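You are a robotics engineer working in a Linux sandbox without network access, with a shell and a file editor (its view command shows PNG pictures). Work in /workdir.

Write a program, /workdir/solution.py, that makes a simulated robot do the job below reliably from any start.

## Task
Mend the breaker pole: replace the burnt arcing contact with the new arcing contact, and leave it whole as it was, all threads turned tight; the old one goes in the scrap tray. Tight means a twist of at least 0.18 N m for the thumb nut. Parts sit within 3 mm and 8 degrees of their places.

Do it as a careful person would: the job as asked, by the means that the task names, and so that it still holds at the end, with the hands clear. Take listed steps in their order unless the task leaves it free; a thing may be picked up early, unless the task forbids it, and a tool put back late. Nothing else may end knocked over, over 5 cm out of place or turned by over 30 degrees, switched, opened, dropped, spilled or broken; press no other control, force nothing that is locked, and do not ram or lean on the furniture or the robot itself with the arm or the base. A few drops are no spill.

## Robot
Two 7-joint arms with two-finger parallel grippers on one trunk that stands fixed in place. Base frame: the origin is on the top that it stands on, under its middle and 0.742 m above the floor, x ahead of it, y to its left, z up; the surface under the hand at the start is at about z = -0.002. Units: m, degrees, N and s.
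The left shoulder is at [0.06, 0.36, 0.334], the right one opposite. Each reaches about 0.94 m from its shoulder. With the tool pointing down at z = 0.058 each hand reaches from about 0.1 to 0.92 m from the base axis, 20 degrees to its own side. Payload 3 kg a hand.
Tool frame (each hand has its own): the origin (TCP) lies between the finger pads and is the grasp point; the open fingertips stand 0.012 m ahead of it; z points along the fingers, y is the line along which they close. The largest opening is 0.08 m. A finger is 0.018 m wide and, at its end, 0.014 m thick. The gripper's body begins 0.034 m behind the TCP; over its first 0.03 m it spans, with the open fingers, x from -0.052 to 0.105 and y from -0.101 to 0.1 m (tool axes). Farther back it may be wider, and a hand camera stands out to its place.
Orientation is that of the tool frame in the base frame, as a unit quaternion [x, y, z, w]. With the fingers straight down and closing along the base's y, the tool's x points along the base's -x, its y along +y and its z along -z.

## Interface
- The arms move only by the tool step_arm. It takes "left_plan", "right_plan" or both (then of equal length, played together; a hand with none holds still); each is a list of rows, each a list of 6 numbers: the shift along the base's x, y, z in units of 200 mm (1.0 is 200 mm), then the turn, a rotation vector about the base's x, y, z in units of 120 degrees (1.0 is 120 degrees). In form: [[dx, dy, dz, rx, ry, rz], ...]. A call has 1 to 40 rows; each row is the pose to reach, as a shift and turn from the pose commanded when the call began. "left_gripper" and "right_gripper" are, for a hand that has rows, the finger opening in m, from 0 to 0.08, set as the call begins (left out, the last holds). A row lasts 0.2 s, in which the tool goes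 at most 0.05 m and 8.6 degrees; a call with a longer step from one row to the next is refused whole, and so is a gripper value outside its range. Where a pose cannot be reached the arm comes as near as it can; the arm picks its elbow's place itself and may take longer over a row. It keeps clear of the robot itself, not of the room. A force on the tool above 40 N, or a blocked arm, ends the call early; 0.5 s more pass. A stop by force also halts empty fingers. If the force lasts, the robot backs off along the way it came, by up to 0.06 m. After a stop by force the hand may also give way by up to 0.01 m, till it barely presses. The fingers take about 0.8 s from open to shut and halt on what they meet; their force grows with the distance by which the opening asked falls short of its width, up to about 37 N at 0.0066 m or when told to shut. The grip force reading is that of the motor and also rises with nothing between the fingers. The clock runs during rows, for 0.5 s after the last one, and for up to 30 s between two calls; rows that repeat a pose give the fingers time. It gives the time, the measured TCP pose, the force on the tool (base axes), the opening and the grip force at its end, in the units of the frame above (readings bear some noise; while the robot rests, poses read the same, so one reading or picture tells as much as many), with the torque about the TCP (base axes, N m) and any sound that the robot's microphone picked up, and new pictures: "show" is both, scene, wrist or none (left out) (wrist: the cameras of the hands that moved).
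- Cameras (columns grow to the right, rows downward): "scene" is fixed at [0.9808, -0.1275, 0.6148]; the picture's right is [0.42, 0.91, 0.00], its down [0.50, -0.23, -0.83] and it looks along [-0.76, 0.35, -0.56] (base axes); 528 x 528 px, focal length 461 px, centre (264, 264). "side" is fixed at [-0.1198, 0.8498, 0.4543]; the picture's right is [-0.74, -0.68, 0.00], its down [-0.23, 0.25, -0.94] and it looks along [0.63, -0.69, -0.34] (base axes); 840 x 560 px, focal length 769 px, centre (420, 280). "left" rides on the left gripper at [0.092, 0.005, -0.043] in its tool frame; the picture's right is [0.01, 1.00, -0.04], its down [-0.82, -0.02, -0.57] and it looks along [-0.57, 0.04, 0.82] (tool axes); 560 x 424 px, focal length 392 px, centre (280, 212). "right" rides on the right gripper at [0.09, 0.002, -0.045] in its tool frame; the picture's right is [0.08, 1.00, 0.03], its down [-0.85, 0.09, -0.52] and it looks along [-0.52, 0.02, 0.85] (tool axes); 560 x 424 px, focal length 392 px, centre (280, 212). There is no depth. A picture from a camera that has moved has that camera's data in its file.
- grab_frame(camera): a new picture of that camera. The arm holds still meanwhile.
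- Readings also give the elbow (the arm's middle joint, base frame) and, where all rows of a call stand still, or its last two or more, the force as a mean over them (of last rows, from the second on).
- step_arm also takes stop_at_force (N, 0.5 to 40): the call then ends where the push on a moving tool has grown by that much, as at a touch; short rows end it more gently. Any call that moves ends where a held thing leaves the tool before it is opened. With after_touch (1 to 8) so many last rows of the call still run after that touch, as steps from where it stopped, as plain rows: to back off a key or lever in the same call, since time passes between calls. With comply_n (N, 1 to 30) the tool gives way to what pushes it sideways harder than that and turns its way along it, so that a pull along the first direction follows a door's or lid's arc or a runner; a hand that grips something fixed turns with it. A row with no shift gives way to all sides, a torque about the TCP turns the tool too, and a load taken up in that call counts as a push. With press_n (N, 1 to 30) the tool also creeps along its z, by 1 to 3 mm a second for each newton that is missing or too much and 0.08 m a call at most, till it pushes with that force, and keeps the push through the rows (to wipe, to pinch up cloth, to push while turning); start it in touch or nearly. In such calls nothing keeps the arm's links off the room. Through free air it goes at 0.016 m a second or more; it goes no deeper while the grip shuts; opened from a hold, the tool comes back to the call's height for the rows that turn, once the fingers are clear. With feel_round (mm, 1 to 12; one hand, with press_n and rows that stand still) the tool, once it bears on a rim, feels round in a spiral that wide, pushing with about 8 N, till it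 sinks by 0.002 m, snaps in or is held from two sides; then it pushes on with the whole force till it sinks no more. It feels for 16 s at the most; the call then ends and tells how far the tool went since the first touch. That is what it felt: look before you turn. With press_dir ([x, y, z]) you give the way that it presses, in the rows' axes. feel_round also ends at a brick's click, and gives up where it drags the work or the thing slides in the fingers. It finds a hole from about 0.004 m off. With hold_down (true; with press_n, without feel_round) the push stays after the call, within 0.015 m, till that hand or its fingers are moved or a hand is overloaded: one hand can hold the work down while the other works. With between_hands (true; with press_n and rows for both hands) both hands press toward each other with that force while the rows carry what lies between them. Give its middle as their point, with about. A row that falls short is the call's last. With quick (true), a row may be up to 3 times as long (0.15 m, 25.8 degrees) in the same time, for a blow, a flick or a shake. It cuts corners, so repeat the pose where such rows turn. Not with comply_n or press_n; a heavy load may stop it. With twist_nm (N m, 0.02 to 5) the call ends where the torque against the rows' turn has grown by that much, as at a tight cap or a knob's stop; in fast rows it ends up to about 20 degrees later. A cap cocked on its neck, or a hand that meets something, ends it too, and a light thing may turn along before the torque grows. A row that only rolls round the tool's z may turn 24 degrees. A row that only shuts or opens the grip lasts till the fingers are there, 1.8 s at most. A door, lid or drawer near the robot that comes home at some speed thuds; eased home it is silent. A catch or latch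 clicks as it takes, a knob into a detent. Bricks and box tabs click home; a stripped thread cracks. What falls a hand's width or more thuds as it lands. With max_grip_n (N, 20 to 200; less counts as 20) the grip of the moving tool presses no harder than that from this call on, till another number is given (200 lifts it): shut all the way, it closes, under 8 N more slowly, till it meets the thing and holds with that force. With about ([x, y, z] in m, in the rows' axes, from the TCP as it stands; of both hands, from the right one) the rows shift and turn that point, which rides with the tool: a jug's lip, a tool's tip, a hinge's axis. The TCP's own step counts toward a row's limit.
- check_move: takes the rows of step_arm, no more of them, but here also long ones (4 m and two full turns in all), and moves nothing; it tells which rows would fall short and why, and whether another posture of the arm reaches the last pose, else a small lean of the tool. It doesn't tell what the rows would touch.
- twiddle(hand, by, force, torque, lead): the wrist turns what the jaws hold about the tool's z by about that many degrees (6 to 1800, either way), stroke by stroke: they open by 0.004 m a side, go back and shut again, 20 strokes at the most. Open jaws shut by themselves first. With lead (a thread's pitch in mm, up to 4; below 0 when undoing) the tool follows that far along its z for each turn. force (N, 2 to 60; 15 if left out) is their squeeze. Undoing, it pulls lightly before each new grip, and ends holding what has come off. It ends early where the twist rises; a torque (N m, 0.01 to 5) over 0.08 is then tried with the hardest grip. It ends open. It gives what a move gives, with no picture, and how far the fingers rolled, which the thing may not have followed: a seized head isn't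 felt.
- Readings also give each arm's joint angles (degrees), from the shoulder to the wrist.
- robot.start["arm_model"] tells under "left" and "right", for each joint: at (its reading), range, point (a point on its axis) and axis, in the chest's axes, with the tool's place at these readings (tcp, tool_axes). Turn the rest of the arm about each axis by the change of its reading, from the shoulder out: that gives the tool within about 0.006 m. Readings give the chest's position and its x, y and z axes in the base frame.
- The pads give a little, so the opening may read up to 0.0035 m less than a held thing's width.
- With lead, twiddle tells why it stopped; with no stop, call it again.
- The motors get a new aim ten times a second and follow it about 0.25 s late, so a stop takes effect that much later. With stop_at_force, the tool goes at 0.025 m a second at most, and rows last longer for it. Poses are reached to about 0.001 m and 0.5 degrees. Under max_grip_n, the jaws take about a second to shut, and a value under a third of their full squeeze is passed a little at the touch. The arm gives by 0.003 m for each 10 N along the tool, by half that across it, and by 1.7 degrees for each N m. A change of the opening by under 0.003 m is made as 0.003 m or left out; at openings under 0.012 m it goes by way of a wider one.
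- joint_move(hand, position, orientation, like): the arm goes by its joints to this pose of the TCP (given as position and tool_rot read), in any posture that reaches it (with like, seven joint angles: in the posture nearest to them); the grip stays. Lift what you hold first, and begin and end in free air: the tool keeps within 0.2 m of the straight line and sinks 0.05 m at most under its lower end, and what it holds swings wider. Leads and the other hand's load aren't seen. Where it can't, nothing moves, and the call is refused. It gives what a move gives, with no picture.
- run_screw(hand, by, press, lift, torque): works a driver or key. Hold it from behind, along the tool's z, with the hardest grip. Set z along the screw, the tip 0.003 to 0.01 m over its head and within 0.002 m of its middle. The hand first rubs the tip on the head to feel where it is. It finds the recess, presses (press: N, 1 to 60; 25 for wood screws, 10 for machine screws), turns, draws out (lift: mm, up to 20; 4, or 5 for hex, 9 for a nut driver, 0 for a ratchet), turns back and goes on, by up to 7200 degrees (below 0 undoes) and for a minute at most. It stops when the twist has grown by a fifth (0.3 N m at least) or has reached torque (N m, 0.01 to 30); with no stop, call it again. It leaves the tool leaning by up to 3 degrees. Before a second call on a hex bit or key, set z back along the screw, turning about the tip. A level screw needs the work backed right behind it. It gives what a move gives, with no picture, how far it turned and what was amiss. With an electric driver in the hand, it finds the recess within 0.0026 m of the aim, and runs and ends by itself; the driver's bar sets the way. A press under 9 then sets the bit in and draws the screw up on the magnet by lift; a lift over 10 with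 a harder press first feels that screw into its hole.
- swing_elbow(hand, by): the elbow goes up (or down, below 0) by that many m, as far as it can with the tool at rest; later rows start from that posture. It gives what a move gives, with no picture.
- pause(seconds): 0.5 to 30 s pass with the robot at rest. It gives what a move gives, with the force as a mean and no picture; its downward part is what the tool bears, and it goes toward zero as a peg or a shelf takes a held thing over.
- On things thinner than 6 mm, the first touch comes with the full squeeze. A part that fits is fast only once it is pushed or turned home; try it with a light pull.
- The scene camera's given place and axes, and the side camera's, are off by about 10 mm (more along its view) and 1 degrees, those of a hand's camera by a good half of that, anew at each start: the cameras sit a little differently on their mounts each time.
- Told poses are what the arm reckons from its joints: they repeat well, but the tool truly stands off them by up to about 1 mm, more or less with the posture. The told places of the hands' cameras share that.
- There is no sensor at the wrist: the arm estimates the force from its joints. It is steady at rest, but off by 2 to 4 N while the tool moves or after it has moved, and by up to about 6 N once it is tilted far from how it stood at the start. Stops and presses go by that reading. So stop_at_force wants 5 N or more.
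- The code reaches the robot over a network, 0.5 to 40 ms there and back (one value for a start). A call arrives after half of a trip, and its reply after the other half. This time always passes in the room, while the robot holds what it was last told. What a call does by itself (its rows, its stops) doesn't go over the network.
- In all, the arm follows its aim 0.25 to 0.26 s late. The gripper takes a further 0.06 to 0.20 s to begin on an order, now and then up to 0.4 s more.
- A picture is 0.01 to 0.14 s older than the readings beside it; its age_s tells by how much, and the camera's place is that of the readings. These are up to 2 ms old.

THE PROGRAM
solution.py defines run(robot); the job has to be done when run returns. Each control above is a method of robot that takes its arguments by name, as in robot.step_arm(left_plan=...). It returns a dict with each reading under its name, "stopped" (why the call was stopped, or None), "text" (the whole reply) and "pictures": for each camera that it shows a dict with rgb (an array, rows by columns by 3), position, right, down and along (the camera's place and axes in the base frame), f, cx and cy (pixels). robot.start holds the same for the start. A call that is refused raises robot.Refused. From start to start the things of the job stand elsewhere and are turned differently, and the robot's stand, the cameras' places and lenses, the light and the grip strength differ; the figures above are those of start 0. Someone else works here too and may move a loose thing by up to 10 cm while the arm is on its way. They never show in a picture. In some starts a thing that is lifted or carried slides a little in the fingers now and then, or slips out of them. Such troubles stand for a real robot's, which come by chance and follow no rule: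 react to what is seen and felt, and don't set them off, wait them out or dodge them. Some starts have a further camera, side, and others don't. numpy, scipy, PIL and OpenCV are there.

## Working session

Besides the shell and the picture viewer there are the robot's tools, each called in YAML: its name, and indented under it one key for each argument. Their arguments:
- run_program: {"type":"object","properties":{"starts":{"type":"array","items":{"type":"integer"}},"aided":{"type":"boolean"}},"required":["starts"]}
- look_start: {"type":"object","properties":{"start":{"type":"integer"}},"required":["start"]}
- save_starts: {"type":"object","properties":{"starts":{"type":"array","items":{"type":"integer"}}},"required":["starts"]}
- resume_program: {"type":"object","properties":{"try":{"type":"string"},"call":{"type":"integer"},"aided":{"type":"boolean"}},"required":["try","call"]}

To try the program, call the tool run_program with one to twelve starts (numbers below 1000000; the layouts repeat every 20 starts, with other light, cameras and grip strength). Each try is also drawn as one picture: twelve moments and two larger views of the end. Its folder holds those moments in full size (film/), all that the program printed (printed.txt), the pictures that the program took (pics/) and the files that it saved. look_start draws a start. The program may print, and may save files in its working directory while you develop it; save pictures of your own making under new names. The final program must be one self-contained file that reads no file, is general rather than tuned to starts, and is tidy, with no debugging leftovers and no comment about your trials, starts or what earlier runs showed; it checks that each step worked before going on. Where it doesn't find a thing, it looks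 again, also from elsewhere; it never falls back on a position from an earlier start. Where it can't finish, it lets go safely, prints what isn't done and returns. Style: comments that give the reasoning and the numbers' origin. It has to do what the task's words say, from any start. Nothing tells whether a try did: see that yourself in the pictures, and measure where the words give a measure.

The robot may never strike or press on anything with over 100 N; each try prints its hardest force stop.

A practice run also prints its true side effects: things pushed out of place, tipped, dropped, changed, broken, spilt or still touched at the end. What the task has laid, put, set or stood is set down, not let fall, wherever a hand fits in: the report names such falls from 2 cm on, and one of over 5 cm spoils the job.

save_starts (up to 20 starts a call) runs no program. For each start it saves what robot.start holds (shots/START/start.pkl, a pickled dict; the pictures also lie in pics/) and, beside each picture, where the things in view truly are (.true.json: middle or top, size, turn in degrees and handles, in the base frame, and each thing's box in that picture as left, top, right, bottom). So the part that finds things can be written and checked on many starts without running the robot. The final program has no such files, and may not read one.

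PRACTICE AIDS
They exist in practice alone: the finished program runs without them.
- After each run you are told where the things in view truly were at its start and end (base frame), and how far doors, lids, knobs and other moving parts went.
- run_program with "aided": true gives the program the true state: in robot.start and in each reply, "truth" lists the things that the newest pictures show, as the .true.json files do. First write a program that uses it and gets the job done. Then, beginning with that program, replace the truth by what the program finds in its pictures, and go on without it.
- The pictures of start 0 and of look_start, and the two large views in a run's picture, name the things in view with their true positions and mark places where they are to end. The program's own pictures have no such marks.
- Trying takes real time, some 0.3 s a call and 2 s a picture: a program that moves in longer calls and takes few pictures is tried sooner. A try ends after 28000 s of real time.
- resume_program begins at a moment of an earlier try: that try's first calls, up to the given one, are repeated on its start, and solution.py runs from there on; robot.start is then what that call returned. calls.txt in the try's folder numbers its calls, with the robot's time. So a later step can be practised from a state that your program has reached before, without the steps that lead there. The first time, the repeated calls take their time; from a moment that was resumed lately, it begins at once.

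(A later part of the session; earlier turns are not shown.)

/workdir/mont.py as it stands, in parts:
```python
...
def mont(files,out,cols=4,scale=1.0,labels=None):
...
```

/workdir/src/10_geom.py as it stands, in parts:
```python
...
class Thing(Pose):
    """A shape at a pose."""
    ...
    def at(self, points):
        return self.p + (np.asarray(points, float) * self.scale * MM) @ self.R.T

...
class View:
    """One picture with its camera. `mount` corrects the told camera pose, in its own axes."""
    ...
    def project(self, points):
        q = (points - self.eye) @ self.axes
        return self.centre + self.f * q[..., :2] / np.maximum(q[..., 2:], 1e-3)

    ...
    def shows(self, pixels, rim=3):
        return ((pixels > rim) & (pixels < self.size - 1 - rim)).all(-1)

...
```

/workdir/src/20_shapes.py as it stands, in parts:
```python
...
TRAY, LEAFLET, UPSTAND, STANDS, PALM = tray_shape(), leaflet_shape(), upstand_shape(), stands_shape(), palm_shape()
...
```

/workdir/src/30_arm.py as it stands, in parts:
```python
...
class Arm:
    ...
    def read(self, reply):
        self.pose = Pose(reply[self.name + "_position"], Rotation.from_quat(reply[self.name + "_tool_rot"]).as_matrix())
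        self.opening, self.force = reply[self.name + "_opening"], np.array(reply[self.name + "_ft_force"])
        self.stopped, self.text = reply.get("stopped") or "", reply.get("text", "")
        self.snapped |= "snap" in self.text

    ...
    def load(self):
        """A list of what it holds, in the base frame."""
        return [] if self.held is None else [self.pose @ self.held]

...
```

```bash
cd /workdir && sed -n 1,400p src/40_job.py
```

```text
HOVER = 0.06  # from this far behind its grasp a thing is in the middle of the hand camera's picture
SEEN = 0.72  # support that counts as a sighting: from close by the thing gives 0.8 to 1, look-alikes up to 0.7
SWING = 25  # degrees each way that the hand can roll beside the hood, with 7 to spare
LEAD = 2 * SWING / 360 * MM  # a nut's travel in one stroke, at 1 mm a turn
PARTS = {  # shape, seat on the pole, yaw (that of the nuts puts the hand's camera outward), depth of the fit
    "left nut": (NUT, (0, STUD_Y, EAR_TOP), -90, 16),
    "right nut": (NUT, (0, -STUD_Y, EAR_TOP), 90, 16),
    "hood": (HOOD, (0, 0, BODY_TOP), 0, 23),
    "keeper": (KEEPER, (0, 0, BODY_TOP), 0, 34),
    "burnt contact": (BURNT_CONTACT, (0, 0, SOCKET_FLOOR), 0, 14),
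    "new contact": (NEW_CONTACT, (0, 0, SOCKET_FLOOR), 0, 14),
}


def squared(thing):
    """A thing in the tool frame, turned about the TCP till its sides lie flat on the pads."""
    jaws = thing.R[1] * (1, 1, 0)
    jaws = thing.R @ unit(jaws if thing.shape is NUT else jaws * (abs(jaws) == abs(jaws).max()))
    return Pose((0, 0, 0), spin(unit(np.cross(jaws, (0, 1, 0))) * np.arccos(min(jaws[1], 1)))) @ thing


class Workplace:
    """The two arms and what they have found out about the bench."""

    def __init__(self, robot):
        self.robot = robot
        self.bench = Bench(stands=Thing(STANDS, (0, 0, 0), np.eye(3)))
        self.right, self.left = self.arms = [Arm(robot, name, self.bench) for name in ("right", "left")]
        self.arm = self.right

    def note(self, *what):
        pass

    def seat(self, name):
        shape, point, yaw, _ = PARTS[name]
        return self.bench["pole"].part(shape, point).moved(R=turn("z", yaw))

    def seated(self, name):
        """Whether it is in or on its seat, though perhaps not home."""
        thing = self.bench[name]
        return (name in PARTS and not 8 < thing.tilt < 172
                and np.linalg.norm((thing.middle - self.seat(name).middle) * (1, 1, 0.3)) < 4 * MM)

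    def rest(self, arm):
        arm.travel(hand_pose((0.38, 0.62 * arm.side, 0.42), -45 * arm.side))

    def use(self, arm):
        """One arm works while the other waits aside."""
        if arm is not self.arm:
            self.rest(self.arm)
            self.arm = arm
            if arm.pole is not None:
                self.align_bench()

    def align_bench(self):
        """The arms disagree by up to 1 mm on where things are; go by the one at work."""
        shift = self.arm.pole.p - self.bench["pole"].p
        self.bench.update({name: thing.moved(shift) for name, thing in self.bench.items()})
        self.bench.level = self.arm.pole.p[2]

    def survey(self):
        for arm in self.arms:  # the hands may start just behind the leaflet, whose top is below 0.3 m
            arm.line(arm.aim.raised(0.40 - arm.aim.p[2]))
        self.rest(self.left)
        views = self.find_fixtures()
        self.calibrate(views)
        pole = self.right.pole
        self.bench.update(pole=pole, upstand=Thing(UPSTAND, pole.p, pole.R))
        self.bench.level = pole.p[2]
        views = [View(view.picture, self.right.mount, self.right.white, view.fingers) for view in views]
        if "leaflet" in self.bench:
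            leaflet = self.bench["leaflet"].raised(pole.p[2])
            found = [search(view, [leaflet], disc(0.03, 0.004), 0.004, [pole], grow=0.1) for view in views]
            self.bench["leaflet"] = best([(0.6, leaflet)], *found)[1]
        for name, thing in (("tray", Thing(TRAY, pole.p, pole.R)), ("new contact", pole.part(NEW_CONTACT))):
            self.bench[name] = thing
            support, seen = best(*(self.scan(view, name, thing.shape.rests[:1], on_top=False) for view in views))
            self.bench[name] = seen or thing
            if support < SEEN:
                self.hunt(name)
        self.use(self.left)
        self.calibrate([])
        self.bench["pole"] = pole.part(BODY)
        self.bench.update({name: self.seat(name) for name in PARTS if name != "new contact"})
        self.align_bench()

    def find_fixtures(self):
        """Find the pole, and the leaflet that the hands must keep off, from a safe height."""
        poles = [laid(CLOSED_POLE, turn("z", yaw), scale)
                 for yaw in range(-24, 25, 6) for scale in (0.9, 0.97, 1.04, 1.11)]
        leaflets = [Thing(LEAFLET, (0, 0, 0), turn("z", yaw) @ LEAFLET_LEAN, scale)
                    for yaw in range(-40, 41, 4) for scale in (0.97, 1.04, 1.11)]
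        views, found = [], {"pole": [], "leaflet": []}
        for x, y in itertools.product((0.36, 0.48), (-0.25, 0, 0.22)):
            self.arm.travel(hand_pose((x, y, 0.40), pitch=25))
            view = self.arm.look()
            views.append(view)
            for name, guesses, radius, step in (("pole", poles, 0.22, 0.008), ("leaflet", leaflets, 0.36, 0.012)):
                found[name] += search(view, guesses, view.on_level(view.centre, 0) + disc(radius, step), step, grow=0.1)
            if len(views) >= 3 and all(best(sightings)[0] > 0.72 for sightings in found.values()):
                break
        self.bench.update({name: best(sightings)[1] for name, sightings in found.items() if best(sightings)[0] > 0.5})
        if "pole" not in self.bench:
            raise Stuck("the pole can't be found")
        return views

    def calibrate(self, views):
        arm, pole, views = self.arm, self.bench["pole"], list(views)
        top = pole.at((0, 0, HOOD_TOP))
        for x, y, z, yaw, pitch in ((-0.02, 0, 0.11, 0, 0), (0.05, 0, 0.06, 0, 25), (0, 0.02, 0.06, 85, 0),
                                    (0, 0, 0.07, 170, 0), (0, 0.02, 0.05, 45, 0), (0, 0, 0.05, 0, 0)):
            arm.travel(arm.above(hand_pose(top + (x, y * arm.side, z), pole.yaw - yaw * arm.side, pitch)))
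            views.append(arm.look())
        arm.grip(0)
        if not arm.touch(hand_pose(top - 0.02 * UP, pole.yaw), 1.2 * MM):
            raise Stuck("the hood isn't where it was seen")
        height = arm.pose.p[2] - TIP
        arm.line(arm.aim.raised(0.04))
        arm.mount, arm.pole, agreeing = calibrate(views, pole, height)
        if len(agreeing) < 5:
            raise Stuck(f"the {arm.name} camera's pictures of the pole don't agree")
        greys = np.concatenate([view.colour_of(arm.pole, "grey") for view in agreeing])
        arm.white = np.median(greys / greys.mean(1, keepdims=True), 0)

    def hiders(self, name):
        return self.bench.others(name) + self.arm.load

    def scan(self, view, name, rests, radius=0.4, on_top=True):
        """Search a picture for the thing, lying in these ways on the bench or on other things."""
        thing = self.bench[name]
        step = 0.006 if thing.shape in (TRAY, HOOD) else 0.003
        places = view.on_level(view.centre, 0) + disc(radius, step)
        places = places[self.bench.covers(places)]
        places = places[self.bench.over(places) == self.bench.over(places, but=["leaflet"])]
        if thing.shape is TRAY:
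            places[:, 2] = self.bench.level
        else:
            places[:, 2] = self.bench.over(places, but=[name])
            middles = places + 0.015 * UP
            places = places[view.open_to(middles, self.hiders(name)) & view.busy(middles, 20)
                            & (on_top | (places[:, 2] == self.bench.level))]
        return search(view, lying(thing.shape, thing.scale, rests), places, step, self.hiders(name),
                      tries=6, grow=0.05 * (thing.shape is TRAY))

    def scan_leaning(self, view, name, point):
        """Search round a point for a thing that has fallen against another, and so lies at any angle."""
        thing = self.bench[name]
        degrees, radius, step = (20, 0.06, 0.008) if thing.shape is HOOD else (30, 0.09, 0.004)
        turns = [turn("y", tilt) @ turn("z", way) for tilt in range(20, 180, degrees)
                 for way in np.arange(0, thing.shape.repeat, degrees / np.sin(np.radians(tilt)))]
        places = point * (1, 1, 0) + disc(radius, step)
        places[:, 2] = self.bench.level if thing.shape is HOOD else self.bench.over(places, but=[name, "leaflet"])
        return search(view, lying(thing.shape, thing.scale, turns), places[view.busy(places + 0.015 * UP, 20)], step,
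                      self.hiders(name), tries=20, rise=0.02, lean=10)

    def strange(self, view, point, radius, name=None):
        """The points of the bench, round this one, where the picture shows something but the known things."""
        points = point * (1, 1, 0) + self.bench.level * UP + disc(radius, 0.003)
        return points[self.bench.covers(points) & view.busy(points, 1) & view.open_to(points, self.hiders(name), grow=7)]

    def record(self, name, seen):
        """Of the poses that look alike, the one nearest to the last is taken."""
        twins = seen.twins() + (seen.flipped.twins() if seen.shape is KEEPER else [])
        self.bench[name] = min(twins, key=lambda twin: angle_between(twin.R, self.bench[name].R))

    def sight(self, name, view):
        """Whether the picture shows the thing about where it should be; its pose is corrected."""
        thing = self.bench[name]
        if self.seated(name):  # it may be higher or lower, but has little play
            guesses, shifts = [thing.raised(z * MM) for z in range(-6, 7, 2)], disc(0, 1)
            freedom = {"slide": 0.3 * MM, "rise": 2 * MM}
        else:
            guesses, shifts = [thing.moved(R=turn("z", yaw)) for yaw in (-10, 0, 10)], disc(0.02, 0.002)
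            freedom = {"grow": 0.05 * (thing.shape is TRAY)}
        support, seen = best(search(view, guesses, shifts, 0.002, self.hiders(name), **freedom))
        self.note(name, view, support, seen)
        if thing.tilt > 8 and support > 0.45 and np.linalg.norm(seen.middle - thing.middle) < 3 * MM:
            return True  # seen end-on it shows poorly: enough to confirm its place, not to better it
        if support >= SEEN:
            self.record(name, thing.moved(seen.p - thing.p) if thing.shape is NUT and thing.tilt < 8 else seen)
        return support >= SEEN

    def pictures_of(self, point, distance, count):
        """Up to so many pictures of a point from different sides, by whichever arm gets there."""
        views = []
        for arm in [self.arm] if self.arm.held else sorted(self.arms, key=lambda arm: arm is not self.arm):
            middle = arm.roll(hand_pose(point))[0]
            for yaw in (-100, 0, 100, 50, -50) if count > 1 else (0, 50, -50, 100, -100):
                for pitch in (10, 30, -10, 50):
                    # The camera's line of sight, from its nominal mount in the tool frame.
                    pose = hand_pose(point, middle + yaw, pitch)
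                    pose = pose.moved(-pose.R @ (np.array([0.091, 0, -0.044]) + distance * np.array([-0.5, 0, 0.87])))
                    pose = arm.above(pose)
                    if len(views) < count and arm.strain(pose) < 0.8 and self.bench.covers(arm.skin(pose, WIDE)).all():
                        self.use(arm)
                        if arm.reaches(pose):
                            arm.travel(pose, None if arm.held else WIDE)
                            views.append(arm.look())
                            break
            if len(views) >= min(count, 2):
                break
        return views

    def inspect(self, name, point):
        """Look at a place from three sides; the thing is there if one pose explains two pictures."""
        views, shape = self.pictures_of(point, 0.22, 3), self.bench[name].shape
        hiders, found = self.hiders(name), []

        def rated(thing, doubt):
            doubt += any(t.shape is shape and np.linalg.norm(t.middle - thing.middle) < 0.01 for t in hiders)  # its fellow
            return np.mean(sorted([0, 0, *(view.support(thing, hiders) for view in views)])[-2:]) - doubt, thing

        if name in PARTS:  # it may have dropped back onto its seat, straight or askew
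            thing = best(rated(self.seat(name).raised(z * MM), 0) for z in range(PARTS[name][3]))[1]
            found.append(rated(refine(views, thing, hiders, slide=0.5 * MM, rise=MM), 0))
            found.append(rated(refine(views, thing, hiders, (9, 7, 5, 3, 2), 2 * MM, 2 * MM, lean=10), 0.05))
        for leaning, view in itertools.product((False, True), views):  # leaning is rare and slow to search for
            if best(found)[0] < (0.8 if leaning else 0.85) and not (leaning and shape is TRAY):
                sightings = self.scan_leaning(view, name, point) if leaning else self.scan(view, name, shape.rests, 0.16)
                for _, thing in sorted(sightings, key=lambda sighting: -sighting[0])[:3]:
                    found.append(rated(refine(views, thing, hiders), 0))
                    if shape is not TRAY:
                        # One picture leaves the distance open: try others along the line of sight.
                        ray = unit(view.eye - thing.middle)
                        thing = best(rated(thing.moved(ray * d * MM), 0) for d in np.arange(-30, 45, 1.5))[1]
                        found.append(rated(refine(views, thing, hiders, rise=0.005), 0.03))
                        found.append(rated(refine(views, thing, hiders, (7, 5, 3, 2), rise=0.005, lean=10), 0.07))
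        if shape is HOOD:  # its slots repeat, so a fit may be one slot off
            thing = best(found)[1]
            found += [rated(refine(views, thing.part(HOOD, (0, y, 0)), hiders, rise=0.005, lean=10), 0.07) for y in about(7)]
        support, seen = best(found)
        for view in views:
            self.note(name, view, support, seen, "inspect")
        if support >= SEEN:
            self.record(name, seen)
        return support >= SEEN

    def hunt(self, name):
        """Find a thing that isn't where it was: first near there, then all over the bench."""
        last = self.bench[name].middle
        if self.inspect(name, last):
            return
        points = [np.array([x, y, 0]) for x in (0.22, 0.44) for y in (-0.4, -0.2, 0, 0.2, 0.4)]
        for point in [last, *sorted(points, key=lambda point: np.linalg.norm(point - last))]:
            for view in self.pictures_of(point, 0.36, 1):
                support, seen = best(self.scan(view, name, self.bench[name].shape.rests))
                self.note(name, view, support, seen, "wide")
                leads, odd = [seen.middle] if support > 0.55 else [], self.strange(view, point, 0.2, name)
                if len(odd) > 30:  # anything unknown is worth a closer look, too
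                    crowds = np.linalg.norm(odd[::5, None] - odd, axis=2) < 0.05
                    middle = odd[crowds[crowds.sum(1).argmax()]].mean(0)
                    leads.append(view.on_level(view.project(middle), self.bench.level + 0.03))
                if any(self.inspect(name, lead) for lead in leads):
                    return
        raise Stuck(f"the {name} can't be found")


class Handling(Workplace):
    """Taking things up and setting them down."""

    def __init__(self, robot):
        super().__init__(robot)
        self.gap = 0.0  # how much wider than the thing in the hand the fingers have room to open
        self.shunned = []  # places where something was in the way
        self.taken = None  # the arm and tool pose of the grasp in use
        self.failed = []  # the grasps of this step that led nowhere
        self.threads = dict.fromkeys(PARTS, 0.0)  # how far each part had to be unscrewed

    def thing(self, name):
        return self.bench.get(name) or self.arm.load[0]

    def free_spots(self, name):
        """Rated places to put the thing, clear of the others, and upright if one move can make it so."""
        thing, spots = self.thing(name), []
        step = 0.03 if thing.tilt < 8 else 0.05
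        grid = np.mgrid[0.2:0.57:step, -0.42:0.44:step, 0:1].reshape(3, -1).T + self.bench.level * UP
        grid = grid[abs(grid[:, 1] - self.bench["pole"].p[1]) < BENCH_SIDE * MM - 0.12]  # well off the edges
        grid = np.array([p for p in grid if all(np.linalg.norm((p - q)[:2]) > 0.08 for q in self.shunned[-5:])])
        owner = self.left if name == "left nut" else self.right  # the arm that will fetch it
        plain = [owner.strain(hand_pose(p, owner.roll(hand_pose(p))[0])) for p in grid]
        axis = unit(np.cross(thing.R[:, 2], UP)) if thing.tilt < 172 else thing.R[:, 1]
        # Best is upright, then a tilt from which it drops upright. Failing that, a thing on its head
        # is laid on its side, and any other is moved as it lies to where the hand has more room.
        if thing.tilt < 8:
            tilts = {0: 0}
        elif thing.tilt < 130:
            tilts = {thing.tilt: 1000, min(thing.tilt, thing.shape.steady): 120, 0: 0}
        else:
            tilts = {thing.tilt: 1000, 108: 0, 360 - 108: 0}
        for tilt, penalty in tilts.items():
            R = spin(axis * np.radians(thing.tilt - tilt)) @ thing.R
            for yaw in (0, -45, 45) if thing.tilt < 8 else range(0, 360, 45):
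                there = laid(thing.shape, turn("z", yaw) @ R, thing.scale)
                room = np.r_[there.skin, there.at(np.outer((90, 140, 190), UP))]  # and the hand, over its top
                points = (grid[:, None] + np.unique(room.round(2) * (1, 1, 0), axis=0) + MM * UP).reshape(-1, 3)
                crowded = [(self.bench.over(points, margin, [name]) > 0).reshape(len(grid), -1).any(1)
                           for margin in (0.03, 0.05, 0.08, 0.12)]
                facing = np.degrees(np.arctan2(*-there.R[1::-1, 2]))  # the yaw of the hand that will right it
                strains = plain if tilt < 80 else [min(a.strain(hand_pose(p, facing, -20)) for a in self.arms) for p in grid]
                costs = (penalty + 150 * np.linalg.norm(grid - thing.p, axis=1) + 40 * np.sum(crowded, 0)
                         + 120 * np.minimum(strains, 1.5) ** 2)
                spots += [(cost, there.moved(p)) for cost, p in zip(costs[~crowded[0]], grid[~crowded[0]])]
        return spots

    def grasps(self, name, gap, skews):
        """Rated ways to take it: (cost, the thing as one of its twins, tool pose, width)."""
        thing = self.bench[name]
        for twin, (point, lift, yaw, width) in itertools.product(thing.twins(), thing.shape.grips):
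            centre, jaws, width = twin.at(point * UP), twin.R @ turn("z", yaw)[:, 1], width * thing.scale * MM
            if abs(jaws[2]) > 0.7:
                continue
            sides, down = centre + np.outer((-0.45, 0.45), jaws * width), unit(jaws * jaws[2] - UP)
            top = (sides[:, 2] + thing.over(sides)).mean()
            twin = thing if 25 < thing.tilt < 172 else twin
            # Pitched one way the hand's back meets the bench at 50 degrees, the other way its camera at 22.
            for pitch, skew in itertools.product((0, -20, 20, 35, 47, -35), skews):
                R = turn("z", skew) @ spin(jaws * np.radians(pitch)) @ np.c_[np.cross(jaws, down), jaws, down]
                take = Pose(centre + lift * (thing.tilt < 130) * thing.scale * MM * UP, R)
                x, y, z = ((thing.skin - take.p) @ R).T
                short = max(-z.min() - 0.031, 0)  # the palm is 34 mm behind the TCP
                if short > 0.3 * width or any((abs(x) < 0.011) & (abs(y) > (width + gap) / 2) & (z < 0.01)):
                    continue
                take = backed(take, short)
                tips = Thing(fingers_shape(round(width + gap, 3)), take.p, take.R).skin[:, 2].min()
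                rise = max(thing.skin[:, 2].min() + 1.5 * MM - tips, 0)
                cost = 3 * (180 - take.tilt) + yaw / 3 + 4 * abs(skew) + 5 * short / MM
                yield cost, twin, take.raised(rise), width
                # Beside something tall it is taken with the last 5 mm of the fingertips.
                if top - 5 * MM - tips > rise + 2 * MM and not short:
                    yield cost + 100, twin, take.raised(min(top - 5 * MM - tips, rise + 0.01)), width

    def plan(self, name, goals):
        """The easiest way to get the thing to one of the rated goals: (take, put, width), or None.
        The arm that does it is made the one at work."""
        def fits(arm, pose, width):
            return self.bench.over(arm.skin(pose, width + gap), margin, [name]).max() < -0.3 * MM

        holding = self.arm.held is not None
        goals = sorted(goals, key=lambda goal: goal[0])
        uprights = np.reshape([goal.R[2] for _, goal in goals], (-1, 3))
        # First with room to spare, then closely, then with jaws that turn the thing as they shut.
        for margin, gap, skews in ((0.008, 0.016, [0]), (0.002, 0.008, [0]), (0.002, 0.016, (-30, -15, 15, 30))):
            if holding:
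                takes = [(self.arm, 0, self.thing(name), self.arm.pose, self.arm.width)]
            else:
                takes = [(arm, cost + 100 * arm.strain(take) ** 2 + 15 * (arm is not self.arm), twin, take, width)
                         for cost, twin, take, width in self.grasps(name, gap, skews) for arm in self.arms
                         if arm.strain(take) < 1 and fits(arm, take, width) and fits(arm, backed(take, HOVER), width)]
            options = []
            for arm, cost, twin, take, width in takes:
                cost += 100 * sum(arm is by and angle_between(take.R, pose.R) < 10 for by, pose in self.failed)
                grasp = squared(take.inverse @ twin).inverse
                # The hand may lean by up to 64 degrees as it lets go.
                for extra, goal in itertools.compress(goals, uprights @ grasp.R[:, 2] < -np.cos(np.radians(64))):
                    put = goal @ grasp
                    if (strain := arm.strain(put)) < 1:
                        extra += 100 * strain ** 2 + abs(wrap(put.yaw - take.yaw)) / 8 + 3 * (180 - put.tilt)
                        options.append((cost + extra, arm, twin, take, put, width))
            refused = []
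            for _, arm, twin, take, put, width in sorted(options, key=lambda option: option[0]):
                end = backed(put, 4 * MM * (holding or len(skews) > 1))  # at worst the fingertips may touch down first
                if (refused.count((arm, take)) < (8 if holding else 3)
                        and arm.skin(end, width + gap)[:, 2].min() > self.bench.level and fits(arm, end, width)):
                    self.use(arm)
                    if arm.reaches(put) if holding else arm.reaches(backed(take, HOVER), take, put):
                        if not holding:
                            self.bench[name] = self.bench[name].moved(R=twin.R @ self.bench[name].R.T)
                        self.gap = gap
                        return take, put, width
                    refused.append((arm, take))
        return None

    def pick(self, name, take, width):
        arm, expected = self.arm, self.bench[name]
        arm.travel(backed(take, HOVER), width + self.gap)
        if not self.sight(name, arm.look()):
            raise Mishap("it isn't where it was")
        thing, seated = self.bench[name], self.seated(name)
        grasp = expected.inverse @ take
        take = thing @ grasp
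        self.taken = arm, take
        if arm.touch(take, 4 * MM) and arm.touch(take):  # a false alarm doesn't come twice
            arm.line(backed(arm.aim, 0.03))
            raise Mishap("something was in the fingers' way")
        arm.settle(take)
        if not arm.near(take, 3 * MM):
            raise Mishap("the arm doesn't reach it")
        if seated and thing.shape is NUT:
            offset = self.unscrew(name, take, width)
        else:
            offset = (take.p - arm.pose.p) @ take.R
            arm.grip(0)
        if abs(arm.opening - width) > 3.5 * MM:
            arm.grip(max(width, arm.opening) + self.gap)
            raise Mishap("the fingers didn't close on it")
        # The pads centre the thing between them, so only the error along them stays.
        arm.held, arm.width = squared(take.inverse @ self.bench.pop(name)).moved(offset * (1, 0, 1)), arm.opening
        self.carried = name
```

```bash
cd /workdir && sed -n 400,700p src/40_job.py; cat devlog.py; cat ed.py
```

```text
        self.carried = name
        if seated:  # slowly out of its fit; the keeper's snap takes up to 25 N
            if not arm.line(arm.aim.raised((PARTS[name][3] + 6) * MM), 2 * MM):
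                self.release(name, thing)
                raise Mishap("it didn't come off")

    def unscrew(self, name, take, width):
        """Turn the nut off in short strokes; gives how far it then sits from where it should in the hand."""
        arm = self.arm
        for stroke in range(75):
            here = take.raised(stroke * LEAD)
            arm.stroke(width + 0.009, here.moved(R=turn("z", -SWING)))
            before = arm.pose.p[2]
            # Each stroke also pulls up by 2 mm, about 5 N: the hand only follows once the nut is free.
            arm.stroke(0, here.moved(2 * MM * UP, turn("z", SWING)))
            if arm.pose.p[2] - before > 1.2 * MM:
                arm.line(arm.aim.raised(3 * MM), rest=2)
                if arm.pose.p[2] - before > 3.8 * MM:
                    self.note("strokes", stroke)
                    self.threads[name] = max(self.threads[name], stroke * LEAD)
                    return (before - here.p[2]) * UP
                arm.line(here.moved(R=turn("z", SWING)))
        arm.grip(width + 0.009)
        raise Mishap("the nut doesn't come off")

    def check_hold(self, view):
        """See whether the thing has slid or swung between the pads, and allow for it."""
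        arm = self.arm

        def placed(x):
            return arm.pose @ Pose((x[0], 0, x[1]), turn("y", x[2])) @ arm.held

        def rated(x):
            return view.support(placed(x), least=0.08) - 0.01 * np.linalg.norm(x / spread), x

        spread = np.array([2 * MM, 2 * MM, 3])
        starts = np.mgrid[-6:7:1.5, -3:10:1.5, -20:21:5].reshape(3, -1).T * (MM, MM, 1)
        starts = [x for _, x in sorted(map(rated, starts), key=lambda entry: -entry[0])[:4]]
        fits = [fit(lambda x: [(view, placed(x), ())], x, spread, (6, 3, 2)) for x in (np.zeros(3), *starts)]
        # Little of it shows between the fingers, so a far pose has to fit much better than the near one.
        support, x = best((rated(x)[0] - 0.45 * (x is not fits[0]), x) for x in fits)
        self.note("held", view, support, placed(x), x, rated(fits[0])[0].round(2), fits[0])
        # One picture places it to about 1.5 mm; short of 2 mm the pose from the grasp is the better one.
        if rated(x)[0] > SEEN and np.linalg.norm(placed(x).p - arm.load[0].p) > 2 * MM:
            arm.held = arm.pose.inverse @ placed(x)

    def release(self, name, thing):
        arm = self.arm
        self.bench[name], arm.held = thing, None
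        arm.grip(arm.width + self.gap)
        arm.line(backed(arm.aim, HOVER), 0.015, rest=2)

    def is_bare(self, view, thing):
        """Whether the picture shows nothing where the thing is to stand."""
        odd = self.strange(view, thing.middle, 0.1)
        self.note("bare", (thing.over(odd, 0.01) > 0).sum())
        return (thing.over(odd, 0.01) > 0).sum() < 15

    def lower(self, name, put):
        """Let the thing down till it bears, and let go."""
        arm = self.arm
        arm.touch(put.raised(0.015), 4 * MM)
        for _ in range(2):  # a false alarm doesn't come twice
            if arm.pose.p[2] - put.p[2] > 3 * MM:
                arm.touch(put.raised(-0.012))
        self.note("down", arm.pose.p - put.p)
        if arm.pose.p[2] - put.p[2] > 0.01:
            self.shunned.append(put.p * (1, 1, 0))
            raise Mishap("it met something on the way down")
        self.release(name, put @ arm.held)
        if 8 < self.bench[name].tilt < 80 or not self.sight(name, arm.look()):
            self.hunt(name)

    def set_aside(self, name):
        arm = self.arm
        for _ in range(4):
            way = self.plan(name, self.free_spots(name))
            if way is None:
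                break
            goal = way[1] @ arm.held
            arm.travel(way[1].raised(0.08))
            view = arm.look()
            self.check_hold(view)
            if self.is_bare(view, goal):
                return self.lower(name, goal @ arm.held.inverse)
            self.shunned.append(goal.p)
        self.shunned.clear()
        raise Mishap("there is no free place for it")


class Job(Handling):
    """The repair itself. Each step tells whether it is done, and is tried again till it is."""

    def fetch(self, name, goals):
        """Take the thing so that it can go to a goal. Where it lies badly for that, it is first
        righted or moved into the open, and the answer is no."""
        direct = abs(self.bench[name].tilt - goals[0][1].tilt) < 25 and self.plan(name, goals)
        if not direct:
            self.shunned.append(self.bench[name].middle)
        way = direct or self.plan(name, self.free_spots(name))
        if way is None:
            raise Mishap("the hands can't get at it")
        self.pick(name, way[0], way[2])
        if not direct:
            self.set_aside(name)
        return bool(direct)

    def take_off(self, name):
        def aside():
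            return self.bench.over(self.bench[name].skin * (1, 1, 0), 0.005, [name]).max() <= self.bench.level

        if not aside() and self.fetch(name, self.free_spots(name)):
            self.set_aside(name)
        return aside()

    def scrap(self, name):
        def spots():
            thing, tray = self.thing(name), self.bench["tray"]
            R = np.eye(3) if thing.tilt < 30 else turn("z", -thing.yaw) @ thing.R
            return [(np.hypot(x, y) / 2, laid(thing.shape, turn("z", tray.yaw + yaw) @ R, thing.scale).moved(tray.at((x, y, 4))))
                    for x, y, yaw in itertools.product((0, -12, 12), (0, -24, 24), range(0, 360, 45))]

        def in_tray():
            return (abs(self.bench["tray"].local(self.bench[name].middle)) < (40, 55, 38)).all()

        if not in_tray() and self.fetch(name, spots()):
            arm = self.arm
            for _ in range(3):
                tray, way = self.bench["tray"], self.plan(name, spots())
                if way is None:
                    raise Mishap("the tray is out of this arm's reach")
                goal = way[1] @ arm.held
                arm.travel(way[1].raised(0.08))
                view = arm.look()
                self.check_hold(view)
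                if not self.sight("tray", view):
                    self.hunt("tray")
                elif np.linalg.norm(self.bench["tray"].p - tray.p) < 6 * MM:
                    self.lower(name, goal @ arm.held.inverse)
                    break
            else:
                raise Mishap("the tray isn't seen twice in one place")
            if not self.sight("tray", self.arm.look()):
                self.hunt("tray")
        return in_tray()

    def put_on(self, name):
        if not self.fetch(name, [(0, self.seat(name))]):
            return False
        seat = self.seat(name)
        # A nut that was found loose catches its thread up to 2 mm higher than it was unscrewed.
        self.insert(name, seat.raised(max(self.threads.values()) + MM) if seat.shape is NUT else seat)
        fast = self.screw(name) if seat.shape is NUT else self.press(name)
        # The keeper looks the same on both faces; if it went down without a snap, it is upside down.
        self.release(name, seat.flipped if name == "keeper" and not fast else seat)
        if not self.sight(name, self.arm.look()):
            self.hunt(name)
        self.note("home", self.bench[name].p - self.seat(name).p, fast)
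        return fast and self.seated(name) and np.linalg.norm(self.bench[name].p - self.seat(name).p) < 2.5 * MM

    def insert(self, name, goal):
        def is_in():
            return arm.pose.p[2] - put.p[2] < 4.5 * MM and np.linalg.norm(arm.pose.p - put.p) < 7 * MM

        arm = self.arm
        arm.travel((goal @ arm.held.inverse).raised(HOVER - 0.005))
        view = arm.look()
        self.check_hold(view)
        pole = refine([view], self.bench["pole"], self.hiders("pole"), slide=0.002)
        self.note("pole", pole.at(PARTS[name][1]) - self.seat(name).p, round(pole.yaw - self.bench["pole"].yaw, 2))
        put, arm.snapped = goal @ arm.held.inverse, False
        entry = put.raised(self.seat(name).at(PARTS[name][3] * UP)[2] - goal.p[2] + 8 * MM)
        arm.touch(entry, 4 * MM)
        arm.settle(entry)
        arm.touch(put.raised(-8 * MM))
        if not is_in():
            self.note("missed", arm.pose.p - put.p)
            arm.play([arm.aim] * 2, press_n=10, feel_round=4)
        self.note("insert", arm.pose.p - put.p, round(wrap(arm.pose.yaw - put.yaw), 2))
        if not is_in():
            arm.line(arm.aim.raised(0.03), 2 * MM)
            raise Mishap("it didn't go into its seat")

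    def press(self, name):
        """Push it home: such fits take up to 25 N. The keeper has to be heard to snap; the hood only rests."""
        arm = self.arm
        if name != "hood":
            for _ in range(2):
                arm.play([arm.aim] * 14, press_n=30)
                self.note("press", 0, arm.force, arm.snapped)
                if arm.snapped or name != "keeper":
                    break
            # The arm gives 3 mm for each 10 N: take that back, or the fingers spring down as they open.
            arm.line(arm.aim.raised(0.3 * MM * max(arm.force[2], 0)), 3 * MM)
            arm.aim = arm.pose
        return arm.snapped or name != "keeper"

    def screw(self, name):
        """Run the nut down in strokes; tells whether it got tight."""
        arm, seat = self.arm, self.seat(name)
        point, lift, _, _ = NUT.grips[0]
        home, opening = hand_pose(seat.at((point + lift) * UP), seat.yaw), arm.width + 0.009
        self.bench[name], arm.held = seat, None
        arm.grip(opening)
        arm.line(home.raised(self.threads[name]))
        stops = 0
        for stroke in range(85):
            height = max(self.threads[name] - stroke * LEAD, 0)
            end = home.moved((height - MM) * UP, turn("z", -SWING))  # a push of 1 mm starts the thread
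            arm.stroke(opening, home.moved(height * UP, turn("z", SWING)))
            if stops == 4:
                return True
            if height > 0:
                arm.stroke(0, end)
            else:
                # The torque reading wanders by 0.1 N m, so 0.3 is asked for the 0.18 needed, four strokes
                # running. Each stroke is finished all the same: the pads then slip, at 0.4 to 0.6 N m.
                arm.grip(0)
                stops = 0 if arm.play(arm.toward(end, MM, 5), twist_nm=0.3) else stops + 1
                if stops:
                    arm.line(end)
                self.note("twist", stroke, stops)
            if abs(arm.opening - arm.width) > 3.5 * MM:  # the nut isn't between the fingers
                break
        return False

    def achieve(self, step, name):
        lost, trouble, self.failed = False, "it never came out right", []
        for _ in range(20):
            self.taken = None
            try:
                if self.arm.held:  # a fresh grasp mends a bad one
                    self.set_aside(name)
                elif lost:
                    self.hunt(name)
                lost = False
                if step(name):
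                    return
            except Mishap as mishap:
                lost, trouble = True, str(mishap)
                if isinstance(mishap, Slip):
                    self.forget_load(name)
                elif self.taken:
                    self.failed.append(self.taken)
        raise Stuck(trouble)

    def forget_load(self, name):
        """After a slip: open at once, as the fingers may have shut on something else, and expect
        the thing below the hand."""
        arm, thing = self.arm, self.arm.load[0]
        self.bench[name], arm.held = thing.raised(self.bench.over(thing.p[None])[0]), None
        arm.grip(arm.width + self.gap)

    def let_go(self, name):
        """Put down what is in the hand and take the hands away."""
        with contextlib.suppress(Mishap, Stuck):
            if self.arm.held:
                self.set_aside(name)
        with contextlib.suppress(Mishap):
            if self.arm.held:
                self.arm.touch(self.arm.pose.raised(-self.arm.pose.p[2]), 3 * MM)
                self.release(name, self.arm.load[0])
        self.arm.held = None
        with contextlib.suppress(Mishap):
            self.rest(self.arm)


def run(robot):
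    job = Job(robot)
    steps = [(job.take_off, name) for name in ("left nut", "right nut", "hood", "keeper")]
    steps += [(job.scrap, "burnt contact")]
    steps += [(job.put_on, name) for name in ("new contact", "keeper", "hood", "right nut", "left nut")]
    try:
        job.survey()
        while steps:
            job.achieve(*steps[0])
            steps.pop(0)
    except (Mishap, Stuck) as trouble:
        print(f"Stopped: {trouble}. Not done:",
              "; ".join(f"{step.__name__.replace('_', ' ')} the {name}" for step, name in steps))
    job.let_go(steps[0][1] if steps else None)


# ---- DEV ONLY ----
import pickle, time, traceback, os
np.set_printoptions(suppress=True, linewidth=200, precision=2)
_LOG = open("log.txt", "w")
_S = dict(n=0, clock=0.0, truth=None, pics=0, ims=0, rel=None)
_S["drops"] = 0; DROP, MAXDROP, SHORT = @DROP@, 9, @SHORT@
_TN = {"left nut": "thumb nut", "right nut": "thumb nut", "hood": "arc hood", "keeper": "contact keeper", "burnt contact": "burnt arcing contact", "new contact": "arcing contact", "tray": "scrap tray"}
def log(*a):
    print("[%d %.0f]" % (_S["n"], _S["clock"]), *a, file=_LOG, flush=True)
def _centre(t):
    l = t.shape.skin; return t.at((l.min(0) + l.max(0)) / 2)
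def _true(name, t):
    c = [x for x in (_S["truth"] or []) if x["name"] == _TN.get(name) and "centre" in x]
    if not c or t is None: return ""
    x = min(c, key=lambda x: np.linalg.norm(x["centre"] - _centre(t)))
    _S["err"] = np.r_[(_centre(t) - x["centre"]) * 1e3, (x.get("tilt") or 0) / 1.5]
    return "ERR %s yaw %.1f tilt %s" % (((_centre(t) - x["centre"]) * 1e3).round(1), wrap(t.yaw - x["yaw"] - 90, 180), x.get("tilt"))
class _Robot:
    def __init__(s, r): s.r = r; s.start = r.start; s.Refused = r.Refused; s.job = None
    def __getattr__(s, k):
        f = getattr(s.r, k)
        def g(**kw):
            _S["n"] += 1
            if _S["clock"] > 2500: raise TimeoutError("dev cutoff")
            try:
                j = s.job
                if DROP and k == "step_arm" and j and j.arm.held is not None and "press_n" not in kw and _S["drops"] < MAXDROP:
                    a = j.arm; key = a.name + "_plan"; rows = np.array(kw[key]); r = None
                    d = np.linalg.norm(np.diff(np.r_[[np.zeros(6)], rows], axis=0)[:, :3], axis=1) * .2
                    for i in range(1, len(rows) - 1):
                        t = a.load[0].moved(rows[i, :3] * .2)
                        if t.skin[:, 2].min() > 0.025 and _RNG.random() < DROP * (d[i] + .003):
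                            f(**{**kw, key: rows[:i].tolist()}); _S["n"] += 1; _S["drops"] += 1
                            rest = rows[i:i + 3].copy(); rest[:, :3] -= rows[i - 1, :3]; rest[:, 3:] = 0
                            r = dict(f(**{key: rest.tolist(), a.name + "_gripper": min(.08, a.width + .02)}))
                            r["stopped"] = "the held thing left the tool"; log("INJECTED DROP", (t.p * 1e3).round()); break
                    r = r or f(**kw)
                else: r = f(**kw)
            except s.Refused as e:
                log("REFUSED", k, e); raise
            _S["clock"] = r.get("clock", _S["clock"]); _S["truth"] = r.get("truth", _S["truth"])
            if k == "grab_frame": _S["pics"] += 1
            ex = " | ".join(l for l in r["text"].split("\n") if l and not l.startswith(("left_", "right_", "chest", "clock", "truth", "stops so far", "head pan")) and "joints allow" not in l and "every row" not in l)
            ex = ex.replace("the force on the tool changed by as much as was asked; the commanded pose now lies on the row's line, as far along as the tool got", "touch")
            if ex and k not in ("grab_frame", "check_move"): log("   ", k, ex[:330])
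            j = s.job
            if j and j.arm.held is not None and _S["truth"] and k == "step_arm":
                a = j.arm; P = Pose(r[a.name + "_position"], Rotation.from_quat(r[a.name + "_tool_rot"]).as_matrix())
                e = _true(j.carried, P @ a.held)
                if e and (_S["rel"] is None or np.linalg.norm(_S["rel"] - _S["err"]) > 1.8):
                    log("      carry z%.3f op %.1f grip %.0f" % (P.p[2], r[a.name + "_opening"] * 1e3, r[a.name + "_grip_force"]), e, "tool", (-_S["err"][:3] @ P.R).round(1)); _S["rel"] = _S["err"]
            elif k == "step_arm": _S["rel"] = None
            return r
        return g
def _draw(view, things):
    im = np.clip(view.rgb * 1.3, 0, 255).astype(np.uint8)
    for t in things:
        if t is not None:
            for p in view.edges_of(t)[1]: cv2.circle(im, tuple((p * 16).astype(int)), 14, (0, 255, 0), -1, cv2.LINE_AA, 4)
    return im
def _note(self, what, *a):
    if a and isinstance(a[0], View):
        v, q, t = a[:3]; _S["ims"] += 1; f = "%02d_%s" % (_S["ims"], what.replace(" ", "_"))
        cv2.imwrite(f + ".png", _draw(v, [t])[..., ::-1])
        ser = lambda t: t and ([k for k, x in globals().items() if x is t.shape], t.p, t.R, t.scale)
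        pickle.dump(dict(pic=dict(v.picture), mount=self.arm.mount, white=self.arm.white, pose=(self.arm.pose.p, self.arm.pose.R), opening=self.arm.opening, held=ser(self.arm.held), thing=ser(t), bench={k: ser(x) for k, x in self.bench.items()}, level=self.bench.level, truth=_S["truth"]), open(f + ".pkl", "wb"))
        log(f, "%.2f" % q, t and ((t.p * 1e3).round(1), round(float(t.yaw), 1), round(float(t.tilt))), _true(self.carried if what == "held" else what, t), *[x * [1e3, 1e3, 1] if isinstance(x, np.ndarray) else x for x in a[3:]])
    else:
        log(what, *[x * 1e3 if i == 0 and isinstance(x, np.ndarray) else x for i, x in enumerate(a)])
Job.note = _note
def _wrap(cls, k, after=None):
    f = getattr(cls, k, None)
    if f is None: return
    def g(self, *a, **kw):
        t0 = time.process_time()
        if not after: log(">>", k, *[x for x in a if isinstance(x, str)])
        try: r = f(self, *a, **kw)
        except (Mishap, Stuck) as e:
            if not getattr(e, "seen", 0): log("!!", type(e).__name__, e); e.seen = 1
            raise
        if after: log(k, "%.1fs" % (time.process_time() - t0), *after(self, r, *a))
        return r
    g.__name__ = k; setattr(cls, k, g)
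for k in ("take_off", "scrap", "put_on", "hunt"): _wrap(Job, k)
_wrap(Job, "calibrate", lambda s, r, *a: (s.arm.name, s.arm.mount[:3] * 1e3, np.degrees(s.arm.mount[3:]), s.arm.pole.p * 1e3, round(s.arm.pole.yaw, 2), round(s.arm.pole.scale, 4), s.arm.white))
_wrap(Job, "survey", lambda s, r: [(k, t and (t.p * 1e3).round(), t and round(float(t.yaw)), _true(k, t)) for k, t in s.bench.items() if k in ("leaflet", "tray", "new contact", "hood")])
_wrap(Job, "plan", lambda s, r, *a: (a[0], s.arm.name, r and ("take yaw %.0f tilt %.0f" % (r[0].yaw, 180 - r[0].tilt), "put", (r[1].p * 1e3).round(), round(float(r[1].yaw)), round(float(180 - r[1].tilt)), s.gap)))
_wrap(Job, "inspect", lambda s, r, *a: (r,))
if SHORT:
    _po = Job.put_on
    def put_on(s, name): return _po(s, name) or ("nut" in name and s.seated(name))
    Job.put_on = put_on
_run, _init = run, Job.__init__
def _i(self, robot): _init(self, robot); robot.job = self
Job.__init__ = _i
def run(robot):
    global _RNG
    t0 = time.time(); _RNG = np.random.default_rng(8 + int(np.asarray(robot.start["pictures"]["scene"]["rgb"], float).sum()))
    if SHORT: Job.screw = lambda s, name: True
    try: _run(_Robot(robot))
    except Exception:
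        log(traceback.format_exc()); print(traceback.format_exc()[-600:])
    print("calls %d clock %.0f pics %d real %.0f cpu %.0f" % (_S["n"], _S["clock"], _S["pics"], time.time() - t0, time.process_time()))
def sub(f,*pairs):
    s=open(f).read()
    for a,b in zip(pairs[::2],pairs[1::2]):
        assert s.count(a)==1,(s.count(a),a)
        s=s.replace(a,b)
    open(f,'w').write(s)
def cut(f,a,b,new):
    s=open(f).read();i=s.index(a);j=s.index(b,i+1) if b else len(s)
    open(f,'w').write(s[:i]+new+s[j:])
G,S,A,J=['/workdir/src/'+n for n in('10_geom.py','20_shapes.py','30_arm.py','40_job.py')]
```

```bash
cd /workdir && ls runs | tail -30 && ls runs/020_start20 | head -8 && ls runs/020_start20/pics | head -12 && cat mont.py ev.py lg.sh
```

```text
020_start37
020_start38
020_start39
021_start34
022_start38
023_start38
024_start0
024_start1
024_start10
024_start12
024_start14
024_start15
024_start17
024_start18
024_start19
024_start2
024_start3
024_start9
025_start0
025_start1
025_start10
025_start13
025_start15
025_start17
025_start18
025_start19
025_start2
025_start4
025_start6
025_start9
01_left_nut.pkl
01_left_nut.png
02_held.pkl
02_held.png
03_left_nut.pkl
03_left_nut.png
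04_right_nut.pkl
04_right_nut.png
000_left.json
000_left.png
000_right.json
000_right.png
000_scene.json
000_scene.png
000_side.json
000_side.png
010_right.json
010_right.png
015_right.json
015_right.png
import sys
from PIL import Image, ImageDraw
def mont(files,out,cols=4,scale=1.0,labels=None):
    ims=[Image.open(f).convert('RGB') if isinstance(f,str) else Image.fromarray(f) for f in files]
    ims=[i.resize((int(i.width*scale),int(i.height*scale)),Image.LANCZOS) for i in ims]
    w=max(i.width for i in ims);h=max(i.height for i in ims)
    rows=(len(ims)+cols-1)//cols
    M=Image.new('RGB',(w*cols,h*rows))
    for k,i in enumerate(ims):
        d=ImageDraw.Draw(i); d.text((2,2),labels[k] if labels else (files[k][-30:] if isinstance(files[k],str) else str(k)),fill=(0,255,255))
        M.paste(i,((k%cols)*w,(k//cols)*h))
    M.save(out)
if __name__=='__main__':
    mont(sys.argv[4:],sys.argv[1],int(sys.argv[2]),float(sys.argv[3]))
import sys,re,glob
for d in sys.argv[1:]:
  for f in sorted(glob.glob(f'/workdir/runs/{d}/log.txt')):
    out=[];L=open(f).read().split('\n')
    for i,l in enumerate(L):
        m=re.match(r'\[(\d+) \d+\] (.*)',l)
        if not m: continue
        n,t=m.groups()
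        if t.startswith('!! Slip'): out.append(f'|{n} '+('drop' if any('INJ' in x for x in L[i-4:i]) else 'SLIP'))
        elif t.startswith('!!'): out.append(f'|{n} '+' '.join(t.split()[2:])[-16:])
        elif t.startswith('inspect'):
            p=L[i-1].split();e=re.search(r'\), \S+, (\d+)\)',L[i-1]);r=re.search(r'ERR \[(.*)\].*tilt (\w+)',L[i-1])
            err=r and max(abs(float(x)) for x in r.group(1).split())
            out.append(f"{p[2].split('_',1)[-1][:4]}{p[3][1:]}:{e and e.group(1)}"+(f"(T{r.group(2)},e{err:.0f})" if r and (err>3 or e and abs(int(e.group(1))-int(r.group(2)))>6) else ''))
        elif t.startswith('missed'): out.append('miss')
        elif 'force' in t and 'stopped' in t or 'blocked' in t: out.append(f'F{n}')
    print(f.split('/')[-2][4:],' '.join(out)[:620])
#!/bin/bash
# lg.sh run_start from_call to_call
awk -v a=$2 -v b=$3 '{n=substr($1,2)+0; if(n>=a&&n<=b)print}' /workdir/runs/$1/log.txt | sed 's/array//g; s/(//g; s/)//g; s/  */ /g; s/step_arm stopped in //; s/; the commanded.*//' | awk '{k=$4" "$5" "$6; if(!(k==p && /inspect$/))print; p=k}' | cut -c1-${4:-190}
```

```bash
cd /workdir && cat > leaf.py <<'E'
import json,glob,pickle,numpy as np,cv2,sys
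from PIL import Image
exec(open('src/10_geom.py').read()+open('src/20_shapes.py').read())
from mont import mont
ims=[];lab=[]
for s in (20,21,22,23,26,29):
    d=f'runs/020_start{s}'
    b=pickle.load(open(sorted(glob.glob(d+'/01_*.pkl'))[0],'rb'))['bench']
    _,p,R,sc=b['leaflet'];t=Thing(LEAFLET,p,R,sc)
    bestv=None
    for f in glob.glob(d+'/pics/*.json'):
        j=json.load(open(f))
        if 'position' not in j or 'true' in f: continue
        j['rgb']=np.array(Image.open(f[:-5]+'.png').convert('RGB'))
        try: v=View(j,np.zeros(6),np.ones(3),None)
        except KeyError as e: print(j.keys()); raise
        if (v.eye-t.p)@t.R[:,2]<0: continue
        g=np.array([(x,y,0) for x in range(0,286,20) for y in range(-200,201,20)])
        q=v.shows(v.project(t.at(g))).mean()**2/np.linalg.norm(v.eye-t.at((140,0,0)))
        if bestv is None or q>bestv[0]: bestv=q,v,j['rgb']
    _,v,rgb=bestv
    X,Y=np.mgrid[285:0:-.8,200:-200:-.8]
    px=v.project(t.at(np.stack([X,Y,0*X],-1))).astype(np.float32)
    ims.append(cv2.remap(rgb,px[...,0],px[...,1],cv2.INTER_CUBIC));lab.append(str(s))
mont(ims,'v/leaf.png',3,1.0,lab)
E
python leaf.py
```

```text
(no output)
```

View /workdir/v/leaf.png

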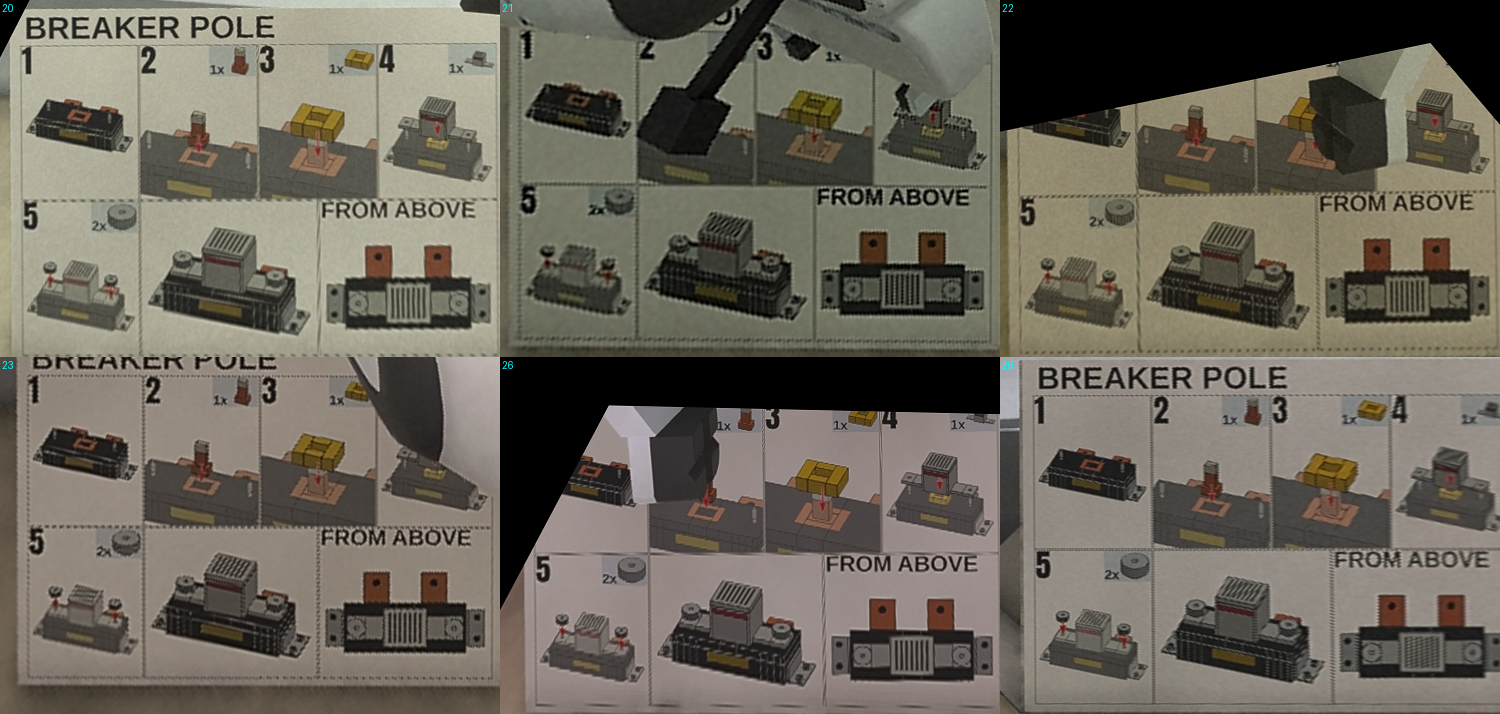

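```bash
cd /workdir && ls v | head -40 && diff -rq src v/src_025 2>&1 | head; cp -rn src v/src_025; awk 'length>120{print FILENAME": "FNR": "length}' src/*.py; python -m pyflakes --version; python -m pycodestyle --version
```

```text
a.png
b.png
leaf.png
m.png
sol_020.py
src_018
src_024
t70.out
t71.out
t7_hood.txt
t7_keeper.txt
t7_new contact.txt
t7_right nut.txt
diff: v/src_025: No such file or directory
src/40_job.py: 161: 121
src/40_job.py: 212: 123
src/40_job.py: 221: 121
src/40_job.py: 232: 125
src/40_job.py: 301: 125
src/40_job.py: 519: 129
python3.13: No module named pyflakes
python3.13: No module named pycodestyle
```

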